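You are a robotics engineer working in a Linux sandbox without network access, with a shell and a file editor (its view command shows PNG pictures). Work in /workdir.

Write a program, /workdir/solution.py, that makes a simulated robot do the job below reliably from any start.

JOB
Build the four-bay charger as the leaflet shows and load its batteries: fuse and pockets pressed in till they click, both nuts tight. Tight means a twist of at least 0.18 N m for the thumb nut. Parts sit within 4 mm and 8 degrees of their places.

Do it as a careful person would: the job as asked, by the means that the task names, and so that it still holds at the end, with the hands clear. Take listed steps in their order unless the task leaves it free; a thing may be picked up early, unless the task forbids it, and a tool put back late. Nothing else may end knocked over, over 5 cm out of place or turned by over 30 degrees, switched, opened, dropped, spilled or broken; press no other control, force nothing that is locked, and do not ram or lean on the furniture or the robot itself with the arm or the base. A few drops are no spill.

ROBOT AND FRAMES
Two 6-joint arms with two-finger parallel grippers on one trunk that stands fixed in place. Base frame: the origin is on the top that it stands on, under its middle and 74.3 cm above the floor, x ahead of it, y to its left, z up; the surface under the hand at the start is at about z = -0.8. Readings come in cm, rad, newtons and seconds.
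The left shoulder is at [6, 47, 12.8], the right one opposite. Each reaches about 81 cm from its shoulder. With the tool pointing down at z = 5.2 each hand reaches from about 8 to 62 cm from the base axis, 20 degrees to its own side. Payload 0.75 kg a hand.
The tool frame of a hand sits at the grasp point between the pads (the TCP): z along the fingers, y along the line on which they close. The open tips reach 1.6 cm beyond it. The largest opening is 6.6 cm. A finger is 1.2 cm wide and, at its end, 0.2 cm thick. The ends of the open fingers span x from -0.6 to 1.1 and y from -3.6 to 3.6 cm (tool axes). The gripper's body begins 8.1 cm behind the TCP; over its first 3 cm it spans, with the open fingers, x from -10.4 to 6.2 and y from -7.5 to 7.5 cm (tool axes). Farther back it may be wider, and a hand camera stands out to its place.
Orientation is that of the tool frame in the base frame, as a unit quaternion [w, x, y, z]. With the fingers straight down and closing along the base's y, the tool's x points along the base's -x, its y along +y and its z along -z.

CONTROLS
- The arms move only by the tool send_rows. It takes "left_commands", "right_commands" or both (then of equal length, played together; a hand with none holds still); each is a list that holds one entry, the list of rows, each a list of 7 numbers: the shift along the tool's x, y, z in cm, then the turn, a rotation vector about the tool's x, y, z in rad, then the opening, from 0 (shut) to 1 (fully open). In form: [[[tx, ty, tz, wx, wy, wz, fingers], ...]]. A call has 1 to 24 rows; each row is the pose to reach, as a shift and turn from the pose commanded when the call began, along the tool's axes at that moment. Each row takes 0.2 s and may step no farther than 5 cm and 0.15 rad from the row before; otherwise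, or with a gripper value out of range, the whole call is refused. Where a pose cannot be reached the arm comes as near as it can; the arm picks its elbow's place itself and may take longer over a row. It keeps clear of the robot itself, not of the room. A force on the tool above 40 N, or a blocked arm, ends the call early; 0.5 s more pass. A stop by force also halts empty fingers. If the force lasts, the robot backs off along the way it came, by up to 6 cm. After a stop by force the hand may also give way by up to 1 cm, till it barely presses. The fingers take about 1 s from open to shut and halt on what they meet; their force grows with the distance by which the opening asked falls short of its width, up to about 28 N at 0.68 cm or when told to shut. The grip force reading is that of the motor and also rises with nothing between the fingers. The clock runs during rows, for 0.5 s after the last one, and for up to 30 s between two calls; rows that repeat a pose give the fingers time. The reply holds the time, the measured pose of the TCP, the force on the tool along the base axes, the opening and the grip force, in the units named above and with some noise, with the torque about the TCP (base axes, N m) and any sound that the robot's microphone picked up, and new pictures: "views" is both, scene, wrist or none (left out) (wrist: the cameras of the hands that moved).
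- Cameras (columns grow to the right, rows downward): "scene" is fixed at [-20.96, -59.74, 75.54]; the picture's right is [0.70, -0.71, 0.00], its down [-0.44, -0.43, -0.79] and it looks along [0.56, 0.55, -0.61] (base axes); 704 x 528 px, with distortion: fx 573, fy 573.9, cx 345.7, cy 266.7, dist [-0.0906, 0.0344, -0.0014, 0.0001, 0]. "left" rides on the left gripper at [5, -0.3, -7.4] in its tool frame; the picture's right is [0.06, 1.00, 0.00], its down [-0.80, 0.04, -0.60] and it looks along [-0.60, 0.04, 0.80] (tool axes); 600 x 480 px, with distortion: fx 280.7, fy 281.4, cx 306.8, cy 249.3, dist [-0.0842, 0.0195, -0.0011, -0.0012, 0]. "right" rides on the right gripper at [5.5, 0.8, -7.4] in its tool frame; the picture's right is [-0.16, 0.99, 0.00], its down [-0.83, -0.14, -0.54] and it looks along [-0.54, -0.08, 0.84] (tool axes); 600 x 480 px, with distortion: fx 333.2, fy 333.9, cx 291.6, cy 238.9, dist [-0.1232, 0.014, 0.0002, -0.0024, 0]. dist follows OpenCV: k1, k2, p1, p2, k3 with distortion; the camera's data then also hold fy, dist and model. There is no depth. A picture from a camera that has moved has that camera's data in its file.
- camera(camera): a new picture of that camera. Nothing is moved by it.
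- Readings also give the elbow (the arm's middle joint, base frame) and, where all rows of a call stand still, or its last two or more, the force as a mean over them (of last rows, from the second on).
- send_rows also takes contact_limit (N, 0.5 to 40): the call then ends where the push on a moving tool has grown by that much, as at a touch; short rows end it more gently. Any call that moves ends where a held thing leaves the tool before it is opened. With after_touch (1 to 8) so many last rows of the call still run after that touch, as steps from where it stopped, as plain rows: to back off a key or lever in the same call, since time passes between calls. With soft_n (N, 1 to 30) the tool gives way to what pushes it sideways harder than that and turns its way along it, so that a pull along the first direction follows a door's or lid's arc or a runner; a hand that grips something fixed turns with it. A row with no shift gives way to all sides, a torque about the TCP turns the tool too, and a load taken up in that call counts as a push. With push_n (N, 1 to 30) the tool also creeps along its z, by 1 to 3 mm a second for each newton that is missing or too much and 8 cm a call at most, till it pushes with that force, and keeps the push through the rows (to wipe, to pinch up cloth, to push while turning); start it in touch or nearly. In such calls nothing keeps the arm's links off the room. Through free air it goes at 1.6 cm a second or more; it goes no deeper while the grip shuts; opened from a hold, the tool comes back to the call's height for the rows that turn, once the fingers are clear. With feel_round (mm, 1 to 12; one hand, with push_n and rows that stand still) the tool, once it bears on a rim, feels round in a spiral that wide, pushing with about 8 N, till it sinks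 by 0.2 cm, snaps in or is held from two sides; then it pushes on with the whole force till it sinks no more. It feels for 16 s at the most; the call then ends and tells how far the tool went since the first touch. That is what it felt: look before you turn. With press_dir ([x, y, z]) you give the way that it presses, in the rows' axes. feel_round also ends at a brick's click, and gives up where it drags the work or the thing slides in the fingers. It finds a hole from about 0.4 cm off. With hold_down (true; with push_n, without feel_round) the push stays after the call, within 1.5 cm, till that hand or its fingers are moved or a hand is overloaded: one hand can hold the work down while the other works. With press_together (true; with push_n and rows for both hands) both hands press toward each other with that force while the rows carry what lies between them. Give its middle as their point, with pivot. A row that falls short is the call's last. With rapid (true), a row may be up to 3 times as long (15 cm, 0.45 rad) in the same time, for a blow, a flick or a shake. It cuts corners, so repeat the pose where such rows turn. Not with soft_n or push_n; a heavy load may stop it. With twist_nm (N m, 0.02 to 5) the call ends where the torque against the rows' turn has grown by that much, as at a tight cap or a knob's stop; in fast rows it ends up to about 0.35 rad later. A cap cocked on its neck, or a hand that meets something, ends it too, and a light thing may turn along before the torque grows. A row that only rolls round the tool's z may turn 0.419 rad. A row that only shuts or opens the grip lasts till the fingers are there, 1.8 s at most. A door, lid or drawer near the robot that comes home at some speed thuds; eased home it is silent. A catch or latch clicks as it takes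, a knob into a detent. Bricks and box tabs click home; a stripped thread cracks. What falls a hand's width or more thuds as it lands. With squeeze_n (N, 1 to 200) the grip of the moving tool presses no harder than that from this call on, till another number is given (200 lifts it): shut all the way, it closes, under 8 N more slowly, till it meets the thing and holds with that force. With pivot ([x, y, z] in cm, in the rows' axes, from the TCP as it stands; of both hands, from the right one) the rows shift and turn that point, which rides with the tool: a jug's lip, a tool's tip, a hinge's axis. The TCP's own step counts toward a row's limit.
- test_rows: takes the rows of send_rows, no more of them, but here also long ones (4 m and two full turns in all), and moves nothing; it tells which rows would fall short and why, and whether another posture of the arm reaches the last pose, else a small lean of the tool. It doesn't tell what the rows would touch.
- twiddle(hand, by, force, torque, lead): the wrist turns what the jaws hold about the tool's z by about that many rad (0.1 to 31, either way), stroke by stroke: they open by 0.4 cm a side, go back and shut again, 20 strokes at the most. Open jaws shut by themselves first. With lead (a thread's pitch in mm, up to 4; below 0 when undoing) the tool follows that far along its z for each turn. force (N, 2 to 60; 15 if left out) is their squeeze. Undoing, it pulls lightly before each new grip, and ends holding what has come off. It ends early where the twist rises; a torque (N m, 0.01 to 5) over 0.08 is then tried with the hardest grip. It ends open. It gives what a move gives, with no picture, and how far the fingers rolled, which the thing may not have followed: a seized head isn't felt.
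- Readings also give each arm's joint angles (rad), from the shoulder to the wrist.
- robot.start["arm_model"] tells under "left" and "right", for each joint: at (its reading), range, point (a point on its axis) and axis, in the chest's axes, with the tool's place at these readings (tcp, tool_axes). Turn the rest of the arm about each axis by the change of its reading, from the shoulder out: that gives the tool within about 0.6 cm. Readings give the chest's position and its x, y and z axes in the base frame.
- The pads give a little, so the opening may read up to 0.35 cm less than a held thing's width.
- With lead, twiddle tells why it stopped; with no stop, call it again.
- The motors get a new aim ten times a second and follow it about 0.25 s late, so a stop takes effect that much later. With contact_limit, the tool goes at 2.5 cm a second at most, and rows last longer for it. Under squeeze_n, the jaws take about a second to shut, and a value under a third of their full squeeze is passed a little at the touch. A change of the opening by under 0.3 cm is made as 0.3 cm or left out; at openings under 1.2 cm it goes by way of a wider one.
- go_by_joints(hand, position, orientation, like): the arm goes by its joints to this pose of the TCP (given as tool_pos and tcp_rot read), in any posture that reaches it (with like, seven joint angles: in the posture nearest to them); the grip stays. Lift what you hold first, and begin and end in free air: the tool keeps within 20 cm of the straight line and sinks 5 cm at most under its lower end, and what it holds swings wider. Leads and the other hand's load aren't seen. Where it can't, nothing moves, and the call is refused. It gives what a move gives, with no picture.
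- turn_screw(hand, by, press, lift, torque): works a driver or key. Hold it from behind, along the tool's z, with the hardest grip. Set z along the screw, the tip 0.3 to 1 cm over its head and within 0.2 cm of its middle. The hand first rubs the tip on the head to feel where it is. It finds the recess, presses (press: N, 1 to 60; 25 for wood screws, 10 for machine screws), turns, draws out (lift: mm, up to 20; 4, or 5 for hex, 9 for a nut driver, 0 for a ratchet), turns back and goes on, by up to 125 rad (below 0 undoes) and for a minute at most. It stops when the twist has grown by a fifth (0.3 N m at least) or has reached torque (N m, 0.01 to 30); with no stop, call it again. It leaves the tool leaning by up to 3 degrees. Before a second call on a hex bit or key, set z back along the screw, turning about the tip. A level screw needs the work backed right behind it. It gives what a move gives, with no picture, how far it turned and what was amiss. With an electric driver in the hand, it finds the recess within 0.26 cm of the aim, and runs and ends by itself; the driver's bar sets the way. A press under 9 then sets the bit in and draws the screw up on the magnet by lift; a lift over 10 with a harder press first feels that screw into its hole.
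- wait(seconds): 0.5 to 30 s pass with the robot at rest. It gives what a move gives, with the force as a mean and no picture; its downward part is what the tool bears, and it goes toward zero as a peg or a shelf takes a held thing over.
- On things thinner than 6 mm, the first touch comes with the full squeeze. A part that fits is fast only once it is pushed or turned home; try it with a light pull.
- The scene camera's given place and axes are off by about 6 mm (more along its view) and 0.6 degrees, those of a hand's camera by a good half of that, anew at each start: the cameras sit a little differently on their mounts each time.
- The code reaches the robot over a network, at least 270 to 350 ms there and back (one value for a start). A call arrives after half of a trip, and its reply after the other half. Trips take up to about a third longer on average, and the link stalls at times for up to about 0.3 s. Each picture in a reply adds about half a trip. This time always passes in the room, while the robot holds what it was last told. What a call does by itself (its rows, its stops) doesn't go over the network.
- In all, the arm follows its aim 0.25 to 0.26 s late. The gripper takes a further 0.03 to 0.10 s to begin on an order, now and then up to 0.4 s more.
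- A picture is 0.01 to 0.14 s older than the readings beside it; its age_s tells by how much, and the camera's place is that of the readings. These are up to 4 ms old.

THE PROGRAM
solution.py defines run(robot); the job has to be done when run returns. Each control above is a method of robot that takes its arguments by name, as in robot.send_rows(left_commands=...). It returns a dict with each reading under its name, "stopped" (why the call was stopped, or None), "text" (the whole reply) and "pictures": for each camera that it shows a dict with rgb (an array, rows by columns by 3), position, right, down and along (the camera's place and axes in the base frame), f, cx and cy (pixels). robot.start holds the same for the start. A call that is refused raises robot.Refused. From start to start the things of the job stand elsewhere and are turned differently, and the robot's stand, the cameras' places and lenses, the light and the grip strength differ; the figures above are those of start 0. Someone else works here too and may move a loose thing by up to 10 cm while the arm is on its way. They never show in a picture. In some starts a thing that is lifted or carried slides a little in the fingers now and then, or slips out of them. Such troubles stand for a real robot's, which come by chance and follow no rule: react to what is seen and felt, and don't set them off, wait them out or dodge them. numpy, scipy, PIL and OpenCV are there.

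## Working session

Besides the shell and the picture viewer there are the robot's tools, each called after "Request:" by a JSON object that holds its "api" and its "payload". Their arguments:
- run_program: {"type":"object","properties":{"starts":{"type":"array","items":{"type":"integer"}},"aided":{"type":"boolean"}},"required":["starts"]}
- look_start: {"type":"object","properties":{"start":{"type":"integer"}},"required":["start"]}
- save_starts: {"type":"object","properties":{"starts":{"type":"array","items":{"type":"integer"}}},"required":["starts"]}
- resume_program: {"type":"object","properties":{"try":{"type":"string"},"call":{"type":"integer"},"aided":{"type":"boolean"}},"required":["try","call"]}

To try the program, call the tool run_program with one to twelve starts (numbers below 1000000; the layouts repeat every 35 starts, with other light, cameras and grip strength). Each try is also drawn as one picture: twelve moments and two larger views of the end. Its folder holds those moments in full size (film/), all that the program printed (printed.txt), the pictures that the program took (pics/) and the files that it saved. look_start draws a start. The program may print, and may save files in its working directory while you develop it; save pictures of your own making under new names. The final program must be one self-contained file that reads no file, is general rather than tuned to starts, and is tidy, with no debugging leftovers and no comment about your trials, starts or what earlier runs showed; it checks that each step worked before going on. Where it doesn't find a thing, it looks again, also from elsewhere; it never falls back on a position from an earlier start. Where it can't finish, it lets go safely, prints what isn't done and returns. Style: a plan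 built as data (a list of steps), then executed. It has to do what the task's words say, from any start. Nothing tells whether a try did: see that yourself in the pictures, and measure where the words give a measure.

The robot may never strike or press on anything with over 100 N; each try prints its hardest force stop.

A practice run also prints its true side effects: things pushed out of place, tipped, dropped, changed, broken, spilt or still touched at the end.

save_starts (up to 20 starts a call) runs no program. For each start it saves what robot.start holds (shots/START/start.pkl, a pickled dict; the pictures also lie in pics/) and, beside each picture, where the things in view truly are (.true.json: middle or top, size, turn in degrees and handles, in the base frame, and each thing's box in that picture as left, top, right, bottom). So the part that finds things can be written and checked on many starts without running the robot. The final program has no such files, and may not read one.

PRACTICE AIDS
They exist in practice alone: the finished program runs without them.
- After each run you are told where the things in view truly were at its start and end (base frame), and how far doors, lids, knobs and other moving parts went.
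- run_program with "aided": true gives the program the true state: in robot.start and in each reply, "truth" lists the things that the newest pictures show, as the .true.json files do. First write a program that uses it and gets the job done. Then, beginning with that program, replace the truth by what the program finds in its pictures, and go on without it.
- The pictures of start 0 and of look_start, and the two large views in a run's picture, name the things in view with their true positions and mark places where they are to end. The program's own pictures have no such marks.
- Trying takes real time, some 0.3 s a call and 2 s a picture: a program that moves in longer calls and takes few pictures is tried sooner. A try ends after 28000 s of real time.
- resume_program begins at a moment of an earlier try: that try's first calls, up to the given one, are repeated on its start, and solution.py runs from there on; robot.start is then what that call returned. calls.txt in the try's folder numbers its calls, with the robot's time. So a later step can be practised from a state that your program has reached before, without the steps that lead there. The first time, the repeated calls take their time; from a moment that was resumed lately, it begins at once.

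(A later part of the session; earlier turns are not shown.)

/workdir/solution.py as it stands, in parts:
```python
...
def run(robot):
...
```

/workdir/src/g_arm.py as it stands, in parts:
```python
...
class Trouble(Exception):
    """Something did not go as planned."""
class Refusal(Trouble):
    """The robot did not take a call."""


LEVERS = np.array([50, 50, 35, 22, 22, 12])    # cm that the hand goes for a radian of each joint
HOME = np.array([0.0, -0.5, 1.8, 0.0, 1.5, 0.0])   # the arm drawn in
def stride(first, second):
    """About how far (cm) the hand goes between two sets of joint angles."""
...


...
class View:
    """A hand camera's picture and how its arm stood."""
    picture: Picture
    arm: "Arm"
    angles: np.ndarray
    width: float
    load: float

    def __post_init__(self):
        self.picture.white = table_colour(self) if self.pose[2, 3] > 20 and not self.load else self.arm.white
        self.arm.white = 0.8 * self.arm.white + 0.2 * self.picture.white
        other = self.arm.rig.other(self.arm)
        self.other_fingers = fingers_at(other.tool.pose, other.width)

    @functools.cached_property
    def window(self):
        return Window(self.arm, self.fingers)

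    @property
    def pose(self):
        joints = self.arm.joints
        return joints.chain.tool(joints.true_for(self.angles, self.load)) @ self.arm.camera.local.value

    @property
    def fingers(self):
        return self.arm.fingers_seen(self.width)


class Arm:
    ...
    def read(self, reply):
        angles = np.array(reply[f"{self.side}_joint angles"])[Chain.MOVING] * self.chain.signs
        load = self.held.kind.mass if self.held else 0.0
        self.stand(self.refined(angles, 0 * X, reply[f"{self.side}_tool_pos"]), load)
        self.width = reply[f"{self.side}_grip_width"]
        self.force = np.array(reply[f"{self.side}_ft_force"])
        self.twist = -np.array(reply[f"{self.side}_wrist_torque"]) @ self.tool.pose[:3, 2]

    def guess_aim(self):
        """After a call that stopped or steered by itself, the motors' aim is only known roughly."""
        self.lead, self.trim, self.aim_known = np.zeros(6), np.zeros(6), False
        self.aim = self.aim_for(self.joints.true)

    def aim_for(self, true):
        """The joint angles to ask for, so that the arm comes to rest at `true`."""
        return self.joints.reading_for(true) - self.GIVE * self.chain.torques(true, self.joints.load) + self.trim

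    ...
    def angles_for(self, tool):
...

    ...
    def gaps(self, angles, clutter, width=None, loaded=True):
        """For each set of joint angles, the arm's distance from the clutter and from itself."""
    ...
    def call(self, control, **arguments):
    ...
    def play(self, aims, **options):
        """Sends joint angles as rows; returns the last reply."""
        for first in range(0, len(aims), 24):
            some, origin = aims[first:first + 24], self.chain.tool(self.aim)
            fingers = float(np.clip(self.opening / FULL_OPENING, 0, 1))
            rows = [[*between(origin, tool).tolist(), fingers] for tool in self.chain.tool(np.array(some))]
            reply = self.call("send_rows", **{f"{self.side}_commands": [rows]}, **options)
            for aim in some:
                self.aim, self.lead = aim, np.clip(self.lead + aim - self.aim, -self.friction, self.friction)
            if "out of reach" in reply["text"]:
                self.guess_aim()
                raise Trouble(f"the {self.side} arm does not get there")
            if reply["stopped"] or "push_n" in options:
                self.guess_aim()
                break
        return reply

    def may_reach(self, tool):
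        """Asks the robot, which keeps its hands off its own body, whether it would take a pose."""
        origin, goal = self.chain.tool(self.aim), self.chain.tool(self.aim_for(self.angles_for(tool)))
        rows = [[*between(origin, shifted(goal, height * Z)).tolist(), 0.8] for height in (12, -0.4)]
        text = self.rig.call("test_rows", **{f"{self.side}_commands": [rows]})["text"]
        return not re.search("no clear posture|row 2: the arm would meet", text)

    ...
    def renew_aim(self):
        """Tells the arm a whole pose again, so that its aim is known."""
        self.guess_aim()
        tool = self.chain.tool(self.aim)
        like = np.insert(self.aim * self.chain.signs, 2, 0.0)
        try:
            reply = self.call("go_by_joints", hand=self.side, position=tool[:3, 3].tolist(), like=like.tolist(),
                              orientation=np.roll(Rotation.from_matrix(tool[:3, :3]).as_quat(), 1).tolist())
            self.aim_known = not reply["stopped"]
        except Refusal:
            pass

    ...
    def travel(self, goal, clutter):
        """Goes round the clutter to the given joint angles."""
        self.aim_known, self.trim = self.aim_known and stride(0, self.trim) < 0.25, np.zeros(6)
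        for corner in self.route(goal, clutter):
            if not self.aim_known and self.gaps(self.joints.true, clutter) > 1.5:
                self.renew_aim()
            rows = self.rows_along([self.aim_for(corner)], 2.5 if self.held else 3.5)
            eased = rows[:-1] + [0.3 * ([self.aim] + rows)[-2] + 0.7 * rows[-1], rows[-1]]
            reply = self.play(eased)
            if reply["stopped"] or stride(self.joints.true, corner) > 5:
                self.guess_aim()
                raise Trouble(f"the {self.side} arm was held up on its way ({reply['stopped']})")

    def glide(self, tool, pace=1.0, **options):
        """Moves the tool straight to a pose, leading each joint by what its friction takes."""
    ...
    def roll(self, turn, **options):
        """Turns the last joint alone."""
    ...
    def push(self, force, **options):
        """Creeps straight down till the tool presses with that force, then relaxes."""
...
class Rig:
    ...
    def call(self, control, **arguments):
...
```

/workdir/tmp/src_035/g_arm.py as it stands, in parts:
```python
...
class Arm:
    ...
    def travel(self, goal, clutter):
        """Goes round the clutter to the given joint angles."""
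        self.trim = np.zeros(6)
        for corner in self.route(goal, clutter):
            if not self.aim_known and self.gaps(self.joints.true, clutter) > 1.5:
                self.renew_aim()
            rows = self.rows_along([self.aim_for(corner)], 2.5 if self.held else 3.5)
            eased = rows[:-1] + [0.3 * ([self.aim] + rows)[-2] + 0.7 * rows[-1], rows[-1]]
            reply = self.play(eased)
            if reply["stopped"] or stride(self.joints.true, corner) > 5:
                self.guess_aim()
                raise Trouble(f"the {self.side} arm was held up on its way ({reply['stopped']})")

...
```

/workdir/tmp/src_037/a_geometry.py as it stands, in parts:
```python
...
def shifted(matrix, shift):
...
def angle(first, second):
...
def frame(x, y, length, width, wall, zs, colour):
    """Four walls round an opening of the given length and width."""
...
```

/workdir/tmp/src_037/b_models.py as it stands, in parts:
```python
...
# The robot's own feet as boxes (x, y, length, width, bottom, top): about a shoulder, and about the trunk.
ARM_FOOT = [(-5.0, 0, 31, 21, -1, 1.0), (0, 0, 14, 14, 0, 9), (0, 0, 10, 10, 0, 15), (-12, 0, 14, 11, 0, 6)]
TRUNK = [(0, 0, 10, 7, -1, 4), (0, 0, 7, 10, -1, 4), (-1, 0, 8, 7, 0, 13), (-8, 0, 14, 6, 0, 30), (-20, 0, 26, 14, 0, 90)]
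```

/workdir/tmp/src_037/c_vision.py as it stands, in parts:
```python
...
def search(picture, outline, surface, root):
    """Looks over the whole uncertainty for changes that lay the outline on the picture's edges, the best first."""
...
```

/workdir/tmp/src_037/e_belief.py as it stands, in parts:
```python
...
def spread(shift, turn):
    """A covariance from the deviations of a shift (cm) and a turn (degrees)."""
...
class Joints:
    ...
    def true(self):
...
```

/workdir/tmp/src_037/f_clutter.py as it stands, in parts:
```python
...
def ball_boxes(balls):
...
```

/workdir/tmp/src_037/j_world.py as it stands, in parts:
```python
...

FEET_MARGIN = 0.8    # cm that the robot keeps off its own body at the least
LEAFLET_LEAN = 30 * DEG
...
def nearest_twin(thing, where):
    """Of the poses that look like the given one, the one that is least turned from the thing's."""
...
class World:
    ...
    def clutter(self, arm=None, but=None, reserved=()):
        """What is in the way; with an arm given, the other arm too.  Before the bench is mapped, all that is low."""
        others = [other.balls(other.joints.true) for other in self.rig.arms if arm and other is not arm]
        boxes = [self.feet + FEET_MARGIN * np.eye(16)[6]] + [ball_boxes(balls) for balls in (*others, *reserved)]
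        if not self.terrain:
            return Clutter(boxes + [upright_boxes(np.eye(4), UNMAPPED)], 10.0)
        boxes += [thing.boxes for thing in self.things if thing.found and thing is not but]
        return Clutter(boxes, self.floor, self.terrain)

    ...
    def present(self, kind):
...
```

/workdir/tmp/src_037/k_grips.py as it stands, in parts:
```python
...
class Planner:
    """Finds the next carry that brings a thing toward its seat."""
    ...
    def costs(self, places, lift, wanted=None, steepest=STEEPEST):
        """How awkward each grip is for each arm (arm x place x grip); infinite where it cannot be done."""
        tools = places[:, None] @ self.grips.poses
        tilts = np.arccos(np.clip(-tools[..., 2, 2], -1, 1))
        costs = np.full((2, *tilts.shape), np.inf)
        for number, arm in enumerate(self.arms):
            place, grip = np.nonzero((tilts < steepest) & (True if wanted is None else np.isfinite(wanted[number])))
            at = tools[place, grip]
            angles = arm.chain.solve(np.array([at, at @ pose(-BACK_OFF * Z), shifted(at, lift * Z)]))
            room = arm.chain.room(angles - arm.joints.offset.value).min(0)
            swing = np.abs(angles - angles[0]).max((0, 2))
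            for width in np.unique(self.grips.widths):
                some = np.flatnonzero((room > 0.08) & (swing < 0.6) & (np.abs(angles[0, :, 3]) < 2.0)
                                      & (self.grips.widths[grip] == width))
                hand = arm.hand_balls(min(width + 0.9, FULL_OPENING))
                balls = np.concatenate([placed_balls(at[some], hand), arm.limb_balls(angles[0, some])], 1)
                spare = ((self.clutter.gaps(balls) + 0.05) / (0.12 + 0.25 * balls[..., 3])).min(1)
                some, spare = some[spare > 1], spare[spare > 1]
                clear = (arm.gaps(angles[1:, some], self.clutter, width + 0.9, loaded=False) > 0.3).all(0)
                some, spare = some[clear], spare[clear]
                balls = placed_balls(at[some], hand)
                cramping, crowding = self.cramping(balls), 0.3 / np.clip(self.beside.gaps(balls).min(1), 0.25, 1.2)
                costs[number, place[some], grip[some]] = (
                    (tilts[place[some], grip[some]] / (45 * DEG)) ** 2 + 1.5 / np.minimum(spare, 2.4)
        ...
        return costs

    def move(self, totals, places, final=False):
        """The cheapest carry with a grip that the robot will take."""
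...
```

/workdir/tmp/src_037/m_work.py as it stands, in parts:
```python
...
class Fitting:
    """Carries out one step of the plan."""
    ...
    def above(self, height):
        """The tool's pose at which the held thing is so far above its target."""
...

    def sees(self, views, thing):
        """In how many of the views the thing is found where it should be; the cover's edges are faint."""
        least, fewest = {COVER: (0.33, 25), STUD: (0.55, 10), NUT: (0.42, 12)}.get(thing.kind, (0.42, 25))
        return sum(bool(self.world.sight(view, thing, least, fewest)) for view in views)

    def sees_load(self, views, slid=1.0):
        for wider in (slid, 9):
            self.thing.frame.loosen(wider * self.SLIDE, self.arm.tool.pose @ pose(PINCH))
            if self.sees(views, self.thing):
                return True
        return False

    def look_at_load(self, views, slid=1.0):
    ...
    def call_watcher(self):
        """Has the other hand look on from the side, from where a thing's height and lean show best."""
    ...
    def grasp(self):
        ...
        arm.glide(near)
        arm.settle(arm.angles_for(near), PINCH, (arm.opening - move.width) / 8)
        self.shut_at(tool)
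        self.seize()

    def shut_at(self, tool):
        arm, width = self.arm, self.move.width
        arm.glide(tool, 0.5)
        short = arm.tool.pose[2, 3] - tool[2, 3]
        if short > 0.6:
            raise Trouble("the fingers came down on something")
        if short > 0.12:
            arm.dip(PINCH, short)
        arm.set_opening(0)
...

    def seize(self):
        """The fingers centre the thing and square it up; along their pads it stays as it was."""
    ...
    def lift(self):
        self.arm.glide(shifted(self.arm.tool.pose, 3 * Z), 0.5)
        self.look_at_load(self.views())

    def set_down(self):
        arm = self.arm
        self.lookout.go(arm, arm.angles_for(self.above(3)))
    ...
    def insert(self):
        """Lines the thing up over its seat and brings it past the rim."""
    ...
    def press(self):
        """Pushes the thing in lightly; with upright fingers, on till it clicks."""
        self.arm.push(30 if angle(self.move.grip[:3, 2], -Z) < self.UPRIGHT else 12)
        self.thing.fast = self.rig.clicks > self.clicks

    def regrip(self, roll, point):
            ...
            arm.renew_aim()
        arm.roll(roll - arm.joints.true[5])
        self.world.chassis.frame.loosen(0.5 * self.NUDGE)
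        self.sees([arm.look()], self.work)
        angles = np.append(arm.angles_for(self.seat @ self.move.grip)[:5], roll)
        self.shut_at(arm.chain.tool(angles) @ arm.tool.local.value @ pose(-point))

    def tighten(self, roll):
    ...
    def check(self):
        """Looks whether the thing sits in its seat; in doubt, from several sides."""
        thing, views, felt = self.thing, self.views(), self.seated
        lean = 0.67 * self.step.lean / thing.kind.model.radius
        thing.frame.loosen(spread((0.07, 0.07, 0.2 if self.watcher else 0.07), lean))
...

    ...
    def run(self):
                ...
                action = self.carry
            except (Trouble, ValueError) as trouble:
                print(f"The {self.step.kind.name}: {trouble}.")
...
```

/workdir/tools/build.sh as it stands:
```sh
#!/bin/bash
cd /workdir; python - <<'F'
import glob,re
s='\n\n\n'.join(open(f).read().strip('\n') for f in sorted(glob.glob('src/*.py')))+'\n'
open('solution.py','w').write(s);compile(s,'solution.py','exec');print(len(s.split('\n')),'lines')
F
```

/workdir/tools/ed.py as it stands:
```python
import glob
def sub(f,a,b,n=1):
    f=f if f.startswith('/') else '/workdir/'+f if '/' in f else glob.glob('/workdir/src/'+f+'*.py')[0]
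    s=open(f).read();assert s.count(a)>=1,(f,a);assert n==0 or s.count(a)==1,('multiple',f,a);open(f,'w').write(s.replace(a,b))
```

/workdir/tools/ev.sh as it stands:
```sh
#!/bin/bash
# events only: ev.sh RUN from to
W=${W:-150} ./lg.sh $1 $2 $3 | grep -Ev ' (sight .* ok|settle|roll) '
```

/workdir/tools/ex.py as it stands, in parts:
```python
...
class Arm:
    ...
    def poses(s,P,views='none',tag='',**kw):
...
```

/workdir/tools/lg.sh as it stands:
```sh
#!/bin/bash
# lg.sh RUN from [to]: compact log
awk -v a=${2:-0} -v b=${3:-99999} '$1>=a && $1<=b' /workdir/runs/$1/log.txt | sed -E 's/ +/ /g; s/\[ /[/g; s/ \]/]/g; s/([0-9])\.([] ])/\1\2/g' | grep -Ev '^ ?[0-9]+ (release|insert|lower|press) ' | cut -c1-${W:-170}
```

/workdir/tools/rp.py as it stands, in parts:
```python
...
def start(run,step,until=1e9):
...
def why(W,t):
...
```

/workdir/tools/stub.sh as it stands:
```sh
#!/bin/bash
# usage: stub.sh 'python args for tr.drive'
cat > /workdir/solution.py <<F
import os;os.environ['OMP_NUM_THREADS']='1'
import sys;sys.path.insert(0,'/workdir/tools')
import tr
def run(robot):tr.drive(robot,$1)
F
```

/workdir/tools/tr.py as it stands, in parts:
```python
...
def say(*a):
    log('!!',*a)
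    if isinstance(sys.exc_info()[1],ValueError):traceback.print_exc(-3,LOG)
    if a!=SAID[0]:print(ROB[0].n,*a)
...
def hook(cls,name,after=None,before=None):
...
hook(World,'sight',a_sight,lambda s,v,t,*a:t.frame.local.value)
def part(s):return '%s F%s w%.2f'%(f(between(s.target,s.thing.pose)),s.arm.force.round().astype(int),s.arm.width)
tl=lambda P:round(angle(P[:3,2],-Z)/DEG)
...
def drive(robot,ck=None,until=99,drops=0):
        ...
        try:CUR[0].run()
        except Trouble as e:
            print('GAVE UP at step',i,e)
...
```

```bash
cd /workdir/tools; export OMP_NUM_THREADS=1; python - <<'F'
from ed import *
sub('g_','''        self.lead, self.trim, self.aim_known = np.zeros(6), np.zeros(6), False
''','''        self.lead, self.trim, self.aim_age = np.zeros(6), np.zeros(6), math.inf
''')
sub('g_','''    def aim_for(self, true):''','''    @property
    def aim_known(self):
        """Rows count from the last aim, so small errors add up from call to call."""
        return self.aim_age < 12

    def aim_for(self, true):''')
sub('g_','''            for aim in some:
''','''            self.aim_age += 1
            for aim in some:
''')
sub('g_','''            self.aim_known = not reply["stopped"]
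''','''            self.aim_age = math.inf if reply["stopped"] else 0
''')
sub('g_','''        self.aim_known, self.trim = self.aim_known and stride(0, self.trim) < 0.25, np.zeros(6)
''','''        self.trim = np.zeros(6)
''')
sub('g_','''        return not re.search("no clear posture|row 2: the arm would meet", text)''','''        return "the other arm" in text or not re.search("no clear posture|row 2: the arm would meet", text)''')
sub('g_','''        self.force = np.array(reply[f"{self.side}_ft_force"])
''','')
sub('tools/tr.py','''def part(s):''','''hook(Arm,'read',lambda s,r,b,o:setattr(s,'force',np.array(o[s.side+'_ft_force'])))
def part(s):''')
sub('j_','''FEET_MARGIN = 0.8    # cm that the robot keeps off its own body at the least''','''FEET_MARGIN = 0.8    # cm that the robot keeps off the tall parts of its own body at the least''')
sub('j_','''        boxes = [self.feet + FEET_MARGIN * np.eye(16)[6]] + [ball_boxes(balls) for balls in (*others, *reserved)]
''','''        boxes = [self.feet + FEET_MARGIN * (self.feet[:, 5:6] > 1.5) * np.eye(16)[6]]
        boxes += [ball_boxes(balls) for balls in (*others, *reserved)]
''')
sub('b_','(-5.0, 0, 31, 21, -1, 1.0)','(-5.0, 0, 30.6, 20.6, -1, 1.0)')
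sub('m_','''    def sees(self, views, thing):''','''    def sees(self, views, thing, leniency=0.0):''')
sub('m_','''thing, least, fewest)) for view''','''thing, least - leniency, fewest)) for view''')
sub('m_','''        for wider in (slid, 9):
''','''        for wider, leniency in ((slid, 0.0), (9, 0.09)):
''')
sub('m_','''            if self.sees(views, self.thing):
                return True''','''            if self.sees(views, self.thing, leniency):
                return True''')
sub('m_','''        self.shut_at(tool)
        self.seize()
''','''        arm.glide(tool, 0.5)
        if arm.tool.pose[2, 3] > tool[2, 3] + 0.6:
            raise Trouble("the fingers came down on something")
        self.shut_at(tool)
        self.seize()
''')
sub('m_','''        arm.glide(tool, 0.5)
        short = arm.tool.pose[2, 3] - tool[2, 3]
        if short > 0.6:
            raise Trouble("the fingers came down on something")
''','''        short = arm.tool.pose[2, 3] - tool[2, 3]
''')
sub('m_','''        self.arm.push(30 if angle(self.move.grip[:3, 2], -Z) < self.UPRIGHT else 12)
        self.thing.fast = self.rig.clicks > self.clicks
''','''        for force in (18, 30) if angle(self.move.grip[:3, 2], -Z) < self.UPRIGHT else (12,):
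            if self.rig.clicks == self.clicks:
                self.arm.push(force)
        self.thing.fast = self.rig.clicks > self.clicks
''')
sub('m_','''        arm.roll(roll - arm.joints.true[5])
''','''        arm.roll(roll - arm.joints.true[5], twist_nm=0.25)
''')
sub('m_','''        angles = np.append(arm.angles_for(self.seat @ self.move.grip)[:5], roll)
        self.shut_at(arm.chain.tool(angles) @ arm.tool.local.value @ pose(-point))
''','''        angles = np.append(arm.angles_for(shifted(self.seat @ self.move.grip, 0.15 * Z))[:5], roll)
        tool = arm.chain.tool(angles) @ arm.tool.local.value @ pose(-point)
        arm.glide(tool, 0.5)
        self.shut_at(tool)
''')
sub('m_','''        """Looks whether the thing sits in its seat; in doubt, from several sides."""
        thing, views, felt = self.thing, self.views(), self.seated
''','''        """A click or a tight thread tells that the thing sits in its seat; else looks, in doubt from several sides."""
        thing, views, felt = self.thing, self.views(), self.seated
        if thing.fast and self.step.fastening != "lower":
            self.sees(views[::-1], self.work)
            thing.frame.put(self.base.frame, nearest_twin(thing, self.seat), spread(0.05, 0.5))
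            thing.fitted = True
            return
''')
F
grep -n "aim_known" ../src/*.py *.py; W=150 ./ev.sh 033_start10 930 960; W=150 ./ev.sh 035_start2 370 395
```

```text
../src/g_arm.py:105:    def aim_known(self):
../src/g_arm.py:264:            if not self.aim_known and self.gaps(self.joints.true, clutter) > 1.5:
../src/m_work.py:270:        if not arm.aim_known:
 930 sight chassis FAIL 0.00 n0 s0.0 [0 0 0 0 0 0] T[1 -2 -3] t0
 939 study True [-0.8 0 -2.9 0.5 0.1 -0.3] F[1 1 2] w6.59 T[1 -1 -4] t0
 939 check [-0.8 0 -2.9 0.5 0.1 -0.3] F[1 1 2] w6.59
 939 CARRY pocket right final from [32 -4] tilt 1 0 w2.39 cost 3.4
 944 grasp [3 0 4.2 0 0.4 -0] w2.34
 946 push (30,) {} [-1.5 -0.9 -4.7 0.1 0.8 0.2] F[1 1 -1] w2.34
 950 sight chassis FAIL 0.00 n0 s0.0 [0 0 0 0 0 0] T[1 -2 -3] t0
 958 study True [-0.3 1 -2.4 0.8 0.1 0.4] F[4 4 0] w6.59 T[2 -1 -3] t0
 958 check [-0.3 1 -2.4 0.8 0.1 0.4] F[4 4 0] w6.59
 958 STEP 14
 959 >> test_rows left hand would fall short: row 1, 2 (row 1: joint 6 at its end (1 is at the shoulder); short by 4.9 cm and 0.244 rad; another postu
 959 CARRY pocket left via [22 34] from [11 6] tilt 23 68 w3.61 cost 12.8
 373 push (12,) {} [0.1 -0.8 2 -1.3 -1.4 0.1] F[0 0 2] w0.74
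 378 check [0.2 0.2 1.5 0.1 -0.9 0] F[0 1 -4] w2.05
 378 CARRY fuse right final from [28 -9] tilt 1 0 w0.79 cost 3.1
 384 >> send_rows heard: snap
 384 grasp [-0 0 1 0 0 -0] w0.74
 386 push (30,) {} [-0.2 0.6 -0.4 0.4 0 0.4] F[-2 -2 -3] w0.74
 390 check [0.1 -0.1 -0.2 -0.4 -0.6 -0] F[0 0 -4] w2.05
 390 STEP 8
 390 CARRY cover left final from [44 20] tilt 7 7 w1.16 cost 3.8
```

```bash
cd /workdir/tools; export OMP_NUM_THREADS=1; python - <<'F'
from ed import *
sub('m_','''            if self.rig.clicks == self.clicks:
                self.arm.push(force)
        self.thing.fast = self.rig.clicks > self.clicks
''','''            self.arm.push(force)
            self.thing.fast = self.rig.clicks > self.clicks
            if self.thing.fast:
                break
''')
sub('m_','''        self.look_at_load(self.views())
        arm.glide(self.above(1.2), 0.5)''','''        self.look_at_load(self.views())
        if self.step.kind in (PACK, CARD, FAN):
            self.call_watcher()
        arm.glide(self.above(1.2), 0.5)''')
sub('g_','''    """The robot did not take a call."""

''','''    """The robot did not take a call."""


FAULTS = (Trouble, ArithmeticError, LookupError, ValueError)    # the last three come from searches that find nothing''')
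sub('m_','except (Trouble, ValueError) as','except FAULTS as')
sub('n_','except Trouble as','except FAULTS as',0)
sub('tools/tr.py',"isinstance(sys.exc_info()[1],ValueError)","isinstance(sys.exc_info()[1],FAULTS[1:])")
F
sed -n 8,18p ../src/g_arm.py; cat > ../tmp/q.py <<'F'
import sys;sys.path.insert(0,'/workdir/tools')
from rp import *
L,k,R=start('037_start12',10);W=L.world
t=[t for t in W.present(NUT) if not t.fitted][0]
why(W,t);P=Planner(W,t)
for g in np.argsort(P.taking[1])[:24:2]:
    T=t.pose@P.grips.poses[g];print(P.taking[1,g].round(1),T[:3,2].round(2),T[:3,1].round(2))
F
python ../tmp/q.py
```

```text
class Refusal(Trouble):
    """The robot did not take a call."""


FAULTS = (Trouble, ArithmeticError, LookupError, ValueError)    # the last three come from searches that find nothing
LEVERS = np.array([50, 50, 35, 22, 22, 12])    # cm that the hand goes for a radian of each joint
HOME = np.array([0.0, -0.5, 1.8, 0.0, 1.5, 0.0])   # the arm drawn in


def stride(first, second):
nut [ 15.76 -35.39   0.04] taking [ 0 11] [ inf 4.98]
   right room 0.36 terrain 0.27(64) boxes -0.63(58) floor 0.97
   right room 0.21 terrain 0.71(20) boxes -1.65(62) floor 1.00
   right room 0.36 terrain 0.74(64) boxes -0.60(26) floor 0.97
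   right room 0.35 terrain 1.45(23) boxes -0.46(1) floor 0.65
   right room 0.21 terrain 0.60(20) boxes -1.66(62) floor 0.65
   right room 0.35 terrain 0.64(64) boxes -0.66(26) floor 0.63
5.0 [-0.04 -0.27 -0.96] [ 1.   -0.02 -0.03]
6.4 [-0.04 -0.27 -0.96] [ 1.   -0.02 -0.03]
6.6 [-0.04 -0.39 -0.92] [-1.    0.02  0.03]
7.4 [-0.04 -0.14 -0.99] [-1.    0.02  0.03]
7.8 [-0.17 -0.23 -0.96] [-0.85  0.52  0.02]
9.5 [ 0.31 -0.63 -0.71] [ 0.88  0.48 -0.03]
inf [-0.69  0.72  0.02] [-0.03 -0.01 -1.  ]
inf [ 0.93  0.36 -0.03] [-0.03 -0.01 -1.  ]
inf [ 0.15  0.99 -0.01] [-0.03 -0.01 -1.  ]
inf [-0.78  0.63  0.02] [-0.03 -0.01 -1.  ]
inf [ 0.41  0.91 -0.02] [-0.03 -0.01 -1.  ]
inf [-0.59  0.81  0.01] [-0.03 -0.01 -1.  ]
```

```bash
cd /workdir/tools; export OMP_NUM_THREADS=1; python - <<'F'
from ed import *
sub('k_','''        costs = np.full((2, *tilts.shape), np.inf)
''','''        costs, daring = np.full((2, *tilts.shape), np.inf), 0.25 * self.world.terrain.doubt
''')
sub('k_','''(self.clutter.gaps(balls) + 0.05) /''','''(self.clutter.gaps(balls) + 0.05 + daring) /''')
sub('k_','''loaded=False) > 0.3).all(0)''','''loaded=False) > 0.3 - daring).all(0)''')
F
cat > ../tmp/q.py <<'F'
import sys;sys.path.insert(0,'/workdir/tools')
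import os;os.chdir('/workdir/tmp')
import tr
from rp import *
for st in(11,4):
  L,k,R=start('037_start12',st,{11:612,4:232}[st]);R.k=0;tr.ROB[0]=R;R.last={};F=Fitting(L,PLAN[k])
  try:F.run()
  except End:print('ok',R.n)
  except AssertionError as e:print('diverged',e)
F
python ../tmp/q.py; python -m pyflakes --version 2>/dev/null; ./build.sh; ./stub.sh "None,99"
```

```text
2768 linesTraceback (most recent call last):
  File "/workdir/tools/../tmp/q.py", line 7, in <module>
    try:F.run()
        ~~~~~^^
  File "/workdir/src/m_work.py", line 419, in run
    action()
    ~~~~~~^^
  File "/workdir/src/m_work.py", line 372, in carry
    self.grasp()
    ~~~~~~~~~~^^
  File "/workdir/tools/tr.py", line 17, in w
    r=g(s,*a,**k)
  File "/workdir/src/m_work.py", line 165, in grasp
    self.lookout.go(arm, arm.angles_for(thing.pose @ move.grip @ pose(-BACK_OFF * Z)))
    ~~~~~~~~~~~~~~~^^^^^^^^^^^^^^^^^^^^^^^^^^^^^^^^^^^^^^^^^^^^^^^^^^^^^^^^^^^^^^^^^^^
  File "/workdir/src/l_survey.py", line 17, in go
    self.park(self.rig.other(arm))
    ~~~~~~~~~^^^^^^^^^^^^^^^^^^^^^
  File "/workdir/src/l_survey.py", line 14, in park
    arm.travel(home, self.world.clutter(arm, arm.held))
    ~~~~~~~~~~^^^^^^^^^^^^^^^^^^^^^^^^^^^^^^^^^^^^^^^^^
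  File "/workdir/src/g_arm.py", line 265, in travel
    if not self.aim_known and self.gaps(self.joints.true, clutter) > 1.5:
           ^^^^^^^^^^^^^^
  File "/workdir/src/g_arm.py", line 108, in aim_known
    return self.aim_age < 12
           ^^^^^^^^^^^^
AttributeError: 'Arm' object has no attribute 'aim_age'
```

```bash
cd /workdir/tools; export OMP_NUM_THREADS=1; echo "Arm.aim_age=0" >> rp.py; python ../tmp/q.py 2>&1 | tail -5; cat ../solution.py
```

```text
ok 612
220 The power supply: the left arm does not get there.
diverged (230, 'camera', 'send_rows')
import os;os.environ['OMP_NUM_THREADS']='1'
import sys;sys.path.insert(0,'/workdir/tools')
import tr
def run(robot):tr.drive(robot,None,99)
```

Request:
{"api": "run_program", "payload": {"starts": [0,11,12,13], "aided": true}}

```text
start 0: the program ran to its end; ended at 3248 s after 1512 calls; force stops 0; side effects: none; picture: runs/039_start0/film.png
truly, at the start (base frame, cm): charger chassis middle [29.0, 18.4, 2.9], turned -86.0 degrees; power supply middle [20.7, -16.5, 0.9], turned 172.0 degrees; circuit card middle [46.1, 21.4, 1.8], turned 87.0 degrees; circuit card middle [45.9, 17.7, 1.8], turned 87.0 degrees; circuit card middle [45.6, 14.1, 1.8], turned -92.0 degrees; circuit card middle [45.3, 11.9, 1.8], turned 88.0 degrees; cooling fan middle [17.2, 4.0, 1.2], turned 64.0 degrees; capacitor middle [6.4, 6.5, 1.0], turned 129.0 degrees; charger cover middle [43.5, 46.3, 3.1], turned -81.0 degrees; training pack middle [30.6, -9.8, 3.5], turned 82.0 degrees; training pack middle [35.3, -10.4, 3.5], turned -100.0 degrees; training pack middle [39.9, -11.1, 3.5], turned 82.0 degrees; training pack middle [44.5, -11.7, 3.5], turned 82.0 degrees; fuse middle [46.9, 29.2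, -0.4], turned -12.0 degrees; thumb nut middle [62.5, -6.7, 0.0], turned -23.0 degrees; thumb nut middle [55.0, -7.4, 0.0], turned -76.0 degrees
truly, at the end (base frame, cm): charger chassis middle [29.0, 18.4, 2.9], turned -86.0 degrees; charger cover middle [29.0, 18.4, 3.9], turned -86.0 degrees; training pack middle [33.4, 22.9, 9.4], turned -86.0 degrees; training pack middle [23.9, 22.2, 9.4], turned -86.0 degrees; training pack middle [33.9, 14.6, 9.4], turned -86.0 degrees; training pack middle [24.3, 13.5, 7.6], turned -86.0 degrees; thumb nut middle [29.6, 9.5, 6.2], turned -147.0 degrees; thumb nut middle [28.4, 27.4, 6.2], turned 157.0 degrees; battery pocket middle [23.9, 22.3, 6.3], turned 94.0 degrees; battery pocket middle [11.8, -9.4, 2.6], turned 42.0 degrees; battery pocket middle [33.5, 22.9, 6.3], turned -86.0 degrees; battery pocket middle [34.0, 14.6, 6.3], turned 93.0 degrees; copper sleeve middle [30.6, -39.0, 1.7], turned -35.0 degrees; clamp disc middle [38.4, -44.8, -0.1], turned -40.0 degrees; knurled collar middle [39.9, -35.2, -0.1], turned 91.0 degrees; cross hub middle [24.4, -34.2, 0.0], turned -137.0 degrees
615 The nut: the fingers came down on something.
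943 The pocket: no grip brings it to its seat.
GAVE UP at step 14 the pocket could not be fitted
GAVE UP at step 18 the pack could not be fitted
DONE
cpu 349

start 11: the program ran to its end; ended at 2254 s after 1099 calls; force stops 0; side effects: none; picture: runs/039_start11/film.png
truly, at the start (base frame, cm): charger chassis middle [34.4, 3.2, 3.5], turned -80.0 degrees; power supply middle [23.0, 23.7, 1.6], turned -88.0 degrees; circuit card middle [48.5, 12.1, 2.4], turned 97.0 degrees; circuit card middle [49.0, 8.7, 2.4], turned -84.0 degrees; circuit card middle [49.4, 5.3, 2.4], turned 97.0 degrees; circuit card middle [49.9, 2.0, 2.4], turned 97.0 degrees; cooling fan middle [20.1, 11.0, 1.9], turned -148.0 degrees; capacitor middle [46.6, -7.7, 1.6], turned -176.0 degrees; charger cover middle [42.0, 26.9, 3.6], turned -81.0 degrees; training pack middle [21.4, -33.5, 4.0], turned 99.0 degrees; training pack middle [25.7, -32.8, 4.0], turned 99.0 degrees; training pack middle [30.0, -32.0, 4.0], turned 99.0 degrees; training pack middle [34.3, -31.3, 4.0], turned 99.0 degrees; fuse middle [25.5, -14.2, 0.4], turned 6.0 degrees; thumb nut middle [33.8, -12.6, 0.7], turned -163.0 degrees; thumb nut middle [13.6, -4.4, 0.7], turned 149.0 degrees
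truly, at the end (base frame, cm): charger chassis middle [34.0, 3.2, 3.5], turned -81.0 degrees; charger cover middle [34.1, 3.2, 4.4], turned 99.0 degrees; training pack middle [37.9, 7.7, 9.5], turned -81.0 degrees; training pack middle [29.1, 6.4, 9.5], turned -81.0 degrees; training pack middle [39.1, 0.1, 9.5], turned -81.0 degrees; training pack middle [30.3, -1.3, 9.5], turned -82.0 degrees; thumb nut middle [32.8, 11.4, 6.5], turned -47.0 degrees; battery pocket middle [39.1, 0.1, 6.6], turned -81.0 degrees; battery pocket middle [37.9, 7.7, 6.6], turned 99.0 degrees; battery pocket middle [29.1, 6.4, 6.6], turned 99.0 degrees; battery pocket middle [30.3, -1.3, 6.6], turned 99.0 degrees; knurled collar middle [37.2, -47.5, 0.7], turned 92.0 degrees; cross hub middle [24.8, -47.1, 0.9], turned -72.0 degrees; battery holder middle [27.9, -32.4, 1.0], turned 9.0 degrees; loading coil middle [50.0, -42.5, 2.6], turned 58.0 degrees; copper sleeve middle [28.8, -62.5, 2.4], turned -105.0 degrees
408 The nut: it is not where it was.
DONE
cpu 181

start 12: the program ran to its end; ended at 2233 s after 1132 calls; force stops 0; side effects: none; picture: runs/039_start12/film.png
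truly, at the start (base frame, cm): charger chassis middle [22.0, 6.9, 3.6], turned -85.0 degrees; power supply middle [12.1, 33.3, 1.6], turned -141.0 degrees; circuit card middle [33.1, 19.0, 2.5], turned 104.0 degrees; circuit card middle [33.9, 15.6, 2.5], turned 104.0 degrees; circuit card middle [34.8, 12.1, 2.5], turned 106.0 degrees; circuit card middle [34.4, 9.7, 2.5], turned 101.0 degrees; cooling fan middle [19.1, -8.0, 1.9], turned -21.0 degrees; capacitor middle [9.4, -8.5, 1.6], turned 67.0 degrees; charger cover middle [36.3, 43.5, 3.7], turned 173.0 degrees; training pack middle [25.8, -25.7, 4.2], turned 90.0 degrees; training pack middle [30.3, -25.7, 4.2], turned 90.0 degrees; training pack middle [34.9, -25.7, 4.2], turned 90.0 degrees; fuse middle [30.0, -6.7, 0.3], turned 149.0 degrees; thumb nut middle [35.5, -16.2, 0.7], turned -18.0 degrees; battery pocket middle [1.6, 12.8, 1.1], turned 42.0 degrees; battery pocket middle [26.7, 33.0, 1.1], turned -21.0 degrees
truly, at the end (base frame, cm): charger chassis middle [21.8, 6.9, 3.6], turned -84.0 degrees; charger cover middle [21.8, 6.9, 4.5], turned 96.0 degrees; training pack middle [26.1, 11.5, 9.9], turned -84.0 degrees; training pack middle [16.7, 10.5, 9.9], turned -84.0 degrees; training pack middle [26.9, 3.4, 9.9], turned -84.0 degrees; training pack middle [17.6, 2.5, 9.9], turned -84.0 degrees; thumb nut middle [22.6, -1.8, 6.7], turned -56.0 degrees; thumb nut middle [20.9, 15.6, 6.7], turned 143.0 degrees; battery pocket middle [16.7, 10.5, 6.8], turned 96.0 degrees; battery pocket middle [17.5, 2.4, 6.8], turned 96.0 degrees; battery pocket middle [26.0, 11.4, 6.8], turned -85.0 degrees; battery pocket middle [26.8, 3.3, 6.8], turned 96.0 degrees; loading coil middle [34.6, -40.4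, 2.4], turned 131.0 degrees; knurled collar middle [28.6, -44.1, 0.6], turned 78.0 degrees; insulator middle [40.6, -46.3, 0.8], turned -42.0 degrees; clamp disc middle [25.6, -50.5, 0.6], turned -71.0 degrees
224 The power supply: the left arm does not get there.
DONE
cpu 187

start 13: the program ran to its end; ended at 1909 s after 894 calls; force stops 0; side effects: none; picture: runs/039_start13/film.png
truly, at the start (base frame, cm): charger chassis middle [31.5, -7.9, 2.9], turned -99.0 degrees; power supply middle [47.7, 13.8, 0.9], turned -42.0 degrees; circuit card middle [46.0, 5.0, 1.8], turned 83.0 degrees; circuit card middle [45.6, 1.5, 1.8], turned 83.0 degrees; circuit card middle [45.6, -0.8, 1.8], turned 80.0 degrees; circuit card middle [43.9, -4.2, 1.8], turned 79.0 degrees; cooling fan middle [40.2, -21.4, 1.2], turned -90.0 degrees; capacitor middle [17.7, -33.2, 1.0], turned 76.0 degrees; charger cover middle [46.8, 36.7, 3.0], turned -156.0 degrees; training pack middle [24.1, -38.4, 3.5], turned 75.0 degrees; training pack middle [28.6, -39.6, 3.5], turned -105.0 degrees; training pack middle [33.0, -40.7, 3.5], turned 75.0 degrees; training pack middle [37.4, -41.9, 3.5], turned 75.0 degrees; fuse middle [12.5, -5.9, -0.3], turned -27.0 degrees; thumb nut middle [45.9, -29.2, 0.0], turned 116.0 degrees; thumb nut middle [24.9, -31.0, 0.0], turned -175.0 degrees
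truly, at the end (base frame, cm): charger chassis middle [30.0, -7.2, 2.9], turned -94.0 degrees; power supply middle [33.8, -4.6, 1.7], turned -93.0 degrees; circuit card middle [26.8, -1.1, 2.0], turned 86.0 degrees; circuit card middle [26.5, -7.4, 2.0], turned 86.0 degrees; circuit card middle [26.3, -10.6, 2.0], turned 86.0 degrees; circuit card middle [26.7, -4.2, 2.0], turned 86.0 degrees; cooling fan middle [33.4, -11.4, 2.0], turned -94.0 degrees; charger cover middle [30.0, -7.3, 3.8], turned 87.0 degrees; training pack middle [24.1, -38.4, 3.5], turned 75.0 degrees; training pack middle [28.6, -39.6, 3.5], turned -105.0 degrees; training pack middle [33.0, -40.7, 3.5], turned 75.0 degrees; training pack middle [37.4, -41.9, 3.5], turned 75.0 degrees; thumb nut middle [19.4, 5.6, 0.0], turned -3.0 degrees; thumb nut middle [30.5, 1.5, 6.1], turned 42.0 degrees; battery pocket middle [17.2, 19.6, 0.4], turned -148.0 degrees; battery pocket middle [37.4, 16.7, 0.4], turned 173.0 degrees
556 The nut: the fingers did not get hold of it.
725 The nut: it came down on the rim.
GAVE UP at step 9 the nut could not be fitted
cpu 172
```

```bash
cd /workdir/tools; W=150 ./lg.sh 039_start13 405 600 | grep -v "settle" | head -90
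```

```text
 411 dip 1.55 [-1 -0.5 7.3 -0.3 0.4 -0.1] F[-2 4 -1] w1.34
 413 sight l chassis FAIL 0.77 n9 s0.4 [0 0 0 0 0 0] T[0 9 -10] t0
 413 sight r chassis ok 0.70 n72 s0.6 [0.2 0.9 0 -0 0 -0.3] T[1 8 -10] t0
 413 sight r cover ok 0.72 n331 s0.4 [-0.2 0.1 0.1 0.1 0 -0] T[1 8 -2] t0
 413 sight l cover ok 0.74 n285 s1.2 [0.1 -0 -0.1 -0.1 0 0.1] T[1 8 -2] t0
 419 sight l chassis ok 0.49 n39 s1.0 [0 0.5 0 0 -0 0.1] T[1 8 -10] t0
 419 sight r chassis ok 0.81 n63 s1.2 [-0.2 -0.1 -0 0 -0 0] T[1 8 -10] t0
 419 sight r cover ok 0.73 n344 s0.6 [0.4 0.3 -0.3 -0.1 0.1 0] T[1 8 -2] t0
 419 sight l cover ok 0.75 n353 s1.3 [-0.3 -0.1 0.3 -0 0 0] T[1 9 -2] t0
 419 check [0.7 -0.2 -0.2 -0.2 0.1 0.1] F[1 -1 -2] w3.25
 419 STEP 9
 419 CARRY nut right final from [25 -30] tilt 1 0 w2.31 cost 4.1
 425 sight r nut ok 0.65 n204 s0.9 [0.2 -0.7 0.2 0 0.2 -0.2] T[3 6 -2] t0
 428 grasp [0.1 0 -0.4 0 -0.1 0] w2.25
 430 sight r nut ok 0.56 n265 s0.8 [0.3 0.1 0.3 1.9 -0.4 0.1] T[3 6 -2] t2
 434 sight r cover ok 0.60 n343 s1.6 [-0 0 0 0 -0 0] T[1 9 -2] t0
 434 sight r stud ok 0.77 n27 s1.8 [-0.4 -0.8 -0 0 0 0] 
 434 sight r nut ok 0.58 n261 s0.7 [0.1 0 -0 -0.1 -0.1 0.3] T[0 8 -3] t2
 436 sight l cover ok 0.75 n315 s2.4 [0 -0 0 0 0 0] T[1 9 -2] t0
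 436 sight l nut ok 0.68 n32 s0.6 [-0 -0.1 0.8 -0.7 0.1 -0.1] T[-1 8 -2] t2
 440 sight r cover ok 0.60 n234 s1.1 [0 0 0.1 0 -0 0] T[1 9 -2] t0
 440 sight l cover ok 0.77 n256 s1.8 [0 -0 -0 -0 -0 0] T[1 8 -2] t0
 440 sight l stud ok 0.88 n20 s0.8 [-0 0 -0.1 0 0 0] 
 440 sight r stud FAIL 0.00 n0 s0.0 [0 0 0 0 0 0] 
 440 sight l nut ok 0.80 n29 s1.0 [-0 -0.1 0.1 -1.6 0 0] T[-1 8 -2] t1
 440 sight r nut ok 0.60 n267 s1.2 [0 0.5 -0.1 1.4 -0 0.3] T[-1 8 -2] t1
 443 dip 0.76 [1 -0.6 10 -0 -0.4 0.1] F[-3 -7 -1] w2.25
 444 dip 0.35 0.08 [0.4 -0.2 7.3 0.1 -0.5 -0] F[1 1 7] w2.25
 446 sight r cover ok 0.65 n265 s1.4 [0 0 0 0 -0 0] T[0 8 -2] t0
 446 sight l cover ok 0.76 n240 s1.2 [0 0 -0 -0 -0 -0] T[0 7 -2] t0
 446 sight l stud FAIL 0.00 n0 s0.0 [0 0 0 0 0 0] 
 446 sight r stud FAIL 0.00 n0 s0.0 [0 0 0 0 0 0] 
 446 sight l nut ok 0.85 n17 s0.6 [0 1.2 -0.2 0.4 -0 -0] T[0 8 -2] t0
 446 sight r nut ok 0.59 n268 s1.7 [-0 -0.7 0.7 0.6 0 -0] T[0 8 -2] t0
 448 roll 0.4 tw 0.02 [1 2 2] 3.75 [-0.7 -0.3 -6.3 -0.3 -1.1 25.1] 
 449 sight r cover ok 0.68 n286 s1.2 [0 -0 0 0 -0 0] T[0 8 -2] t0
 452 roll 3.0 tw 0.05 [-1 -2 -3] 2.27 [-2.2 1.7 -2 -0.1 -0.3 -163.3] 
 455 roll -3.0 tw -0.05 [2 6 2] 3.67 [-1.5 0.4 -4.1 0.2 0.2 25] 
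 456 sight r cover ok 0.68 n290 s2.0 [0 0 0 0 -0 0] T[1 8 -2] t0
 458 dip 0.17 
 460 roll 3.0 tw 0.06 [2 3 5] 2.23 [-0.4 0.9 3.9 0 -0.7 -162.9] 
 462 roll -3.0 tw -0.02 [-3 -6 -1] 3.72 [-1.3 1.7 5 -0.8 -0 26.1] 
 463 sight r cover ok 0.67 n262 s1.1 [0 -0 0 0 -0 0] T[1 8 -1] t0
 466 roll 3.0 tw 0.06 [2 2 -2] 2.23 [-0.1 1.4 -1.1 -0.1 -0.2 -162.9] 
 468 roll -3.0 tw -0.03 [7 10 -0] 3.72 [-1.1 0.2 -2.1 0.1 0.1 26.3] 
 469 sight r cover ok 0.71 n281 s1.4 [0 -0 0 -0 -0 0] T[0 8 -1] t0
 472 roll 3.0 tw 0.05 [-2 -6 -5] 2.25 [-0.9 1.6 -1.8 -0 -0.3 -162.9] 
 475 roll -3.0 tw 0.01 [-1 -2 -1] 3.77 [-0.6 1.2 -2.6 -0.1 0.2 26.7] 
 476 sight r cover ok 0.70 n292 s1.4 [0 0 0 0 -0 -0] T[0 9 -1] t0
 479 roll 3.0 tw 0.07 [3 4 -2] 2.25 [0.2 2.3 -1.6 -0 -0.4 -161.9] 
 481 roll -3.0 tw 0.01 [0 -0 -3] 3.77 [-1.1 0.3 -2.8 0.2 0 27] 
 482 sight r cover ok 0.72 n291 s1.4 [0 0 -0 0 -0 -0] T[1 8 -1] t0
 485 roll 3.0 tw 0.06 [-0 -2 -3] 2.23 [-0.3 1.7 -0.7 -0.1 -0.1 -161.6] 
 487 roll -3.0 tw 0.01 [1 1 -3] 3.72 [-0.9 0.7 -1.8 0.1 0.1 28] 
 488 sight r cover ok 0.72 n282 s1.2 [0 0 -0 0 -0 -0] T[1 9 -1] t0
 491 roll 3.0 tw 0.04 [1 0 -3] 2.24 [-1.3 1.4 -1.2 0.3 -0.4 -160.9] 
 494 roll -3.0 tw 0.02 [-0 -1 -1] 3.74 [-1.3 1.6 -0.3 -0.3 -0.1 28.2] 
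 495 sight r cover ok 0.71 n286 s1.0 [0 0 -0 0 0 -0] T[1 8 -1] t0
 498 roll 3.0 tw 0.01 [2 5 -1] 2.27 [-1.5 1.6 -1.5 0.1 -0.1 -161] 
 500 roll -3.0 tw -0.02 [2 5 -1] 3.67 [-0.7 0.6 -3.7 0.2 0.1 28.3] 
 501 sight r cover ok 0.72 n283 s1.2 [0 -0 0 0 -0 0] T[0 9 -1] t0
 504 roll 3.0 tw 0.04 [-2 -2 -4] 2.23 [-0.6 1.3 -2.3 -0.1 -0.1 -160.4] 
 506 roll -3.0 tw -0.03 [2 5 -2] 3.72 [-1.2 0.3 -2 0.1 0.1 29] 
 507 sight r cover ok 0.73 n288 s1.2 [-0 0 0 0 0 0] T[0 8 -1] t0
 510 roll 3.0 tw 0.04 [3 3 0] 2.23 [-1.1 2 -2.2 0.2 -0.4 -159.6] 
 513 roll -3.0 tw 0.05 [3 5 0] 3.72 [-1.1 1.2 -3 -0.2 -0.1 29.1] 
 514 sight r cover ok 0.72 n295 s1.4 [0 -0 0 0 -0 -0] T[1 8 -1] t0
 517 roll 3.0 tw 0.02 [1 0 -3] 2.25 [-0.2 0.6 -1.2 0 0.1 -159.2] 
 519 roll -3.0 tw -0.02 [3 6 -1] 3.77 [-0.4 0.4 -1.4 0.2 0.2 29.8] 
 520 sight r cover ok 0.73 n297 s0.4 [0 -0 0 -0 -0 0] T[1 8 -1] t0
 523 roll 3.0 tw 0.02 [1 1 1] 2.25 [0.4 0.2 -0.7 0.3 -0.5 -159] 
 525 roll -3.0 tw -0.01 [-5 -9 -1] 3.77 [0.8 -0.5 -1.2 -0.2 -0.1 29.9] 
 526 sight r cover ok 0.73 n292 s1.0 [-0 0 0 0 0 0] T[1 9 -1] t0
 529 roll 3.0 tw 0.02 [5 8 -0] 2.23 [1.1 1.6 -0.5 -0.1 -0 -159.1] 
 532 roll -3.0 tw -0.02 [1 4 1] 3.72 [-0.3 0.3 -0.7 0.2 -0.2 29.7] 
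 533 sight r cover ok 0.73 n290 s0.5 [-0 -0 0 0 0 0] T[0 8 -1] t0
 536 roll 3.0 tw 0.03 [-3 -6 -3] 2.23 [-0.8 0.1 -0.6 -0.2 -0.2 -159.5] 
 538 roll -3.0 tw -0.01 [-1 -2 -1] 3.72 [-0.2 -0.7 -3.4 0 0.3 30.2] 
 539 sight r cover ok 0.74 n292 s0.4 [0 0 -0 0 -0 -0] T[0 8 -1] t0
 541 dip 0.18 
 543 roll 3.0 tw 0.02 [-3 -7 -1] 2.27 [0.8 0.4 3.7 0.2 -0.5 -159.3] 
 545 roll -3.0 tw -0.00 [-1 1 1] 3.67 [0.6 2.2 5.4 -0.8 -0.1 29.9] 
 546 sight r cover ok 0.73 n276 s0.5 [0 -0 0 0 -0 0] T[0 8 -1] t0
 549 >> send_rows stopped in row 5 (right hand): the held thing left the tool; the commanded pose is now the measured one
 549 roll 3.0 tw -0.00 [-1 0 1] 0.0 [2.3 3.3 -6.1 -0.3 0.3 89.8] 
 552 roll -1.0 tw -0.04 [-0 -1 -2] 3.7 [4.1 4.3 -6 -0.4 0.2 30.5] 
 553 sight r cover FAIL 0.26 n320 s2.9 [0 0 0 0 0 0] T[3 -4 -1] t0
 556 !! The nut: the fingers did not get hold of it.
 572 sight r cover ok 0.59 n450 s2.6 [-0 -0 0 -0 0 0] T[0 8 -1] t0
 572 sight r cover ok 0.76 n423 s1.2 [-0 -0 0 0 0 0] T[0 8 -1] t0
```

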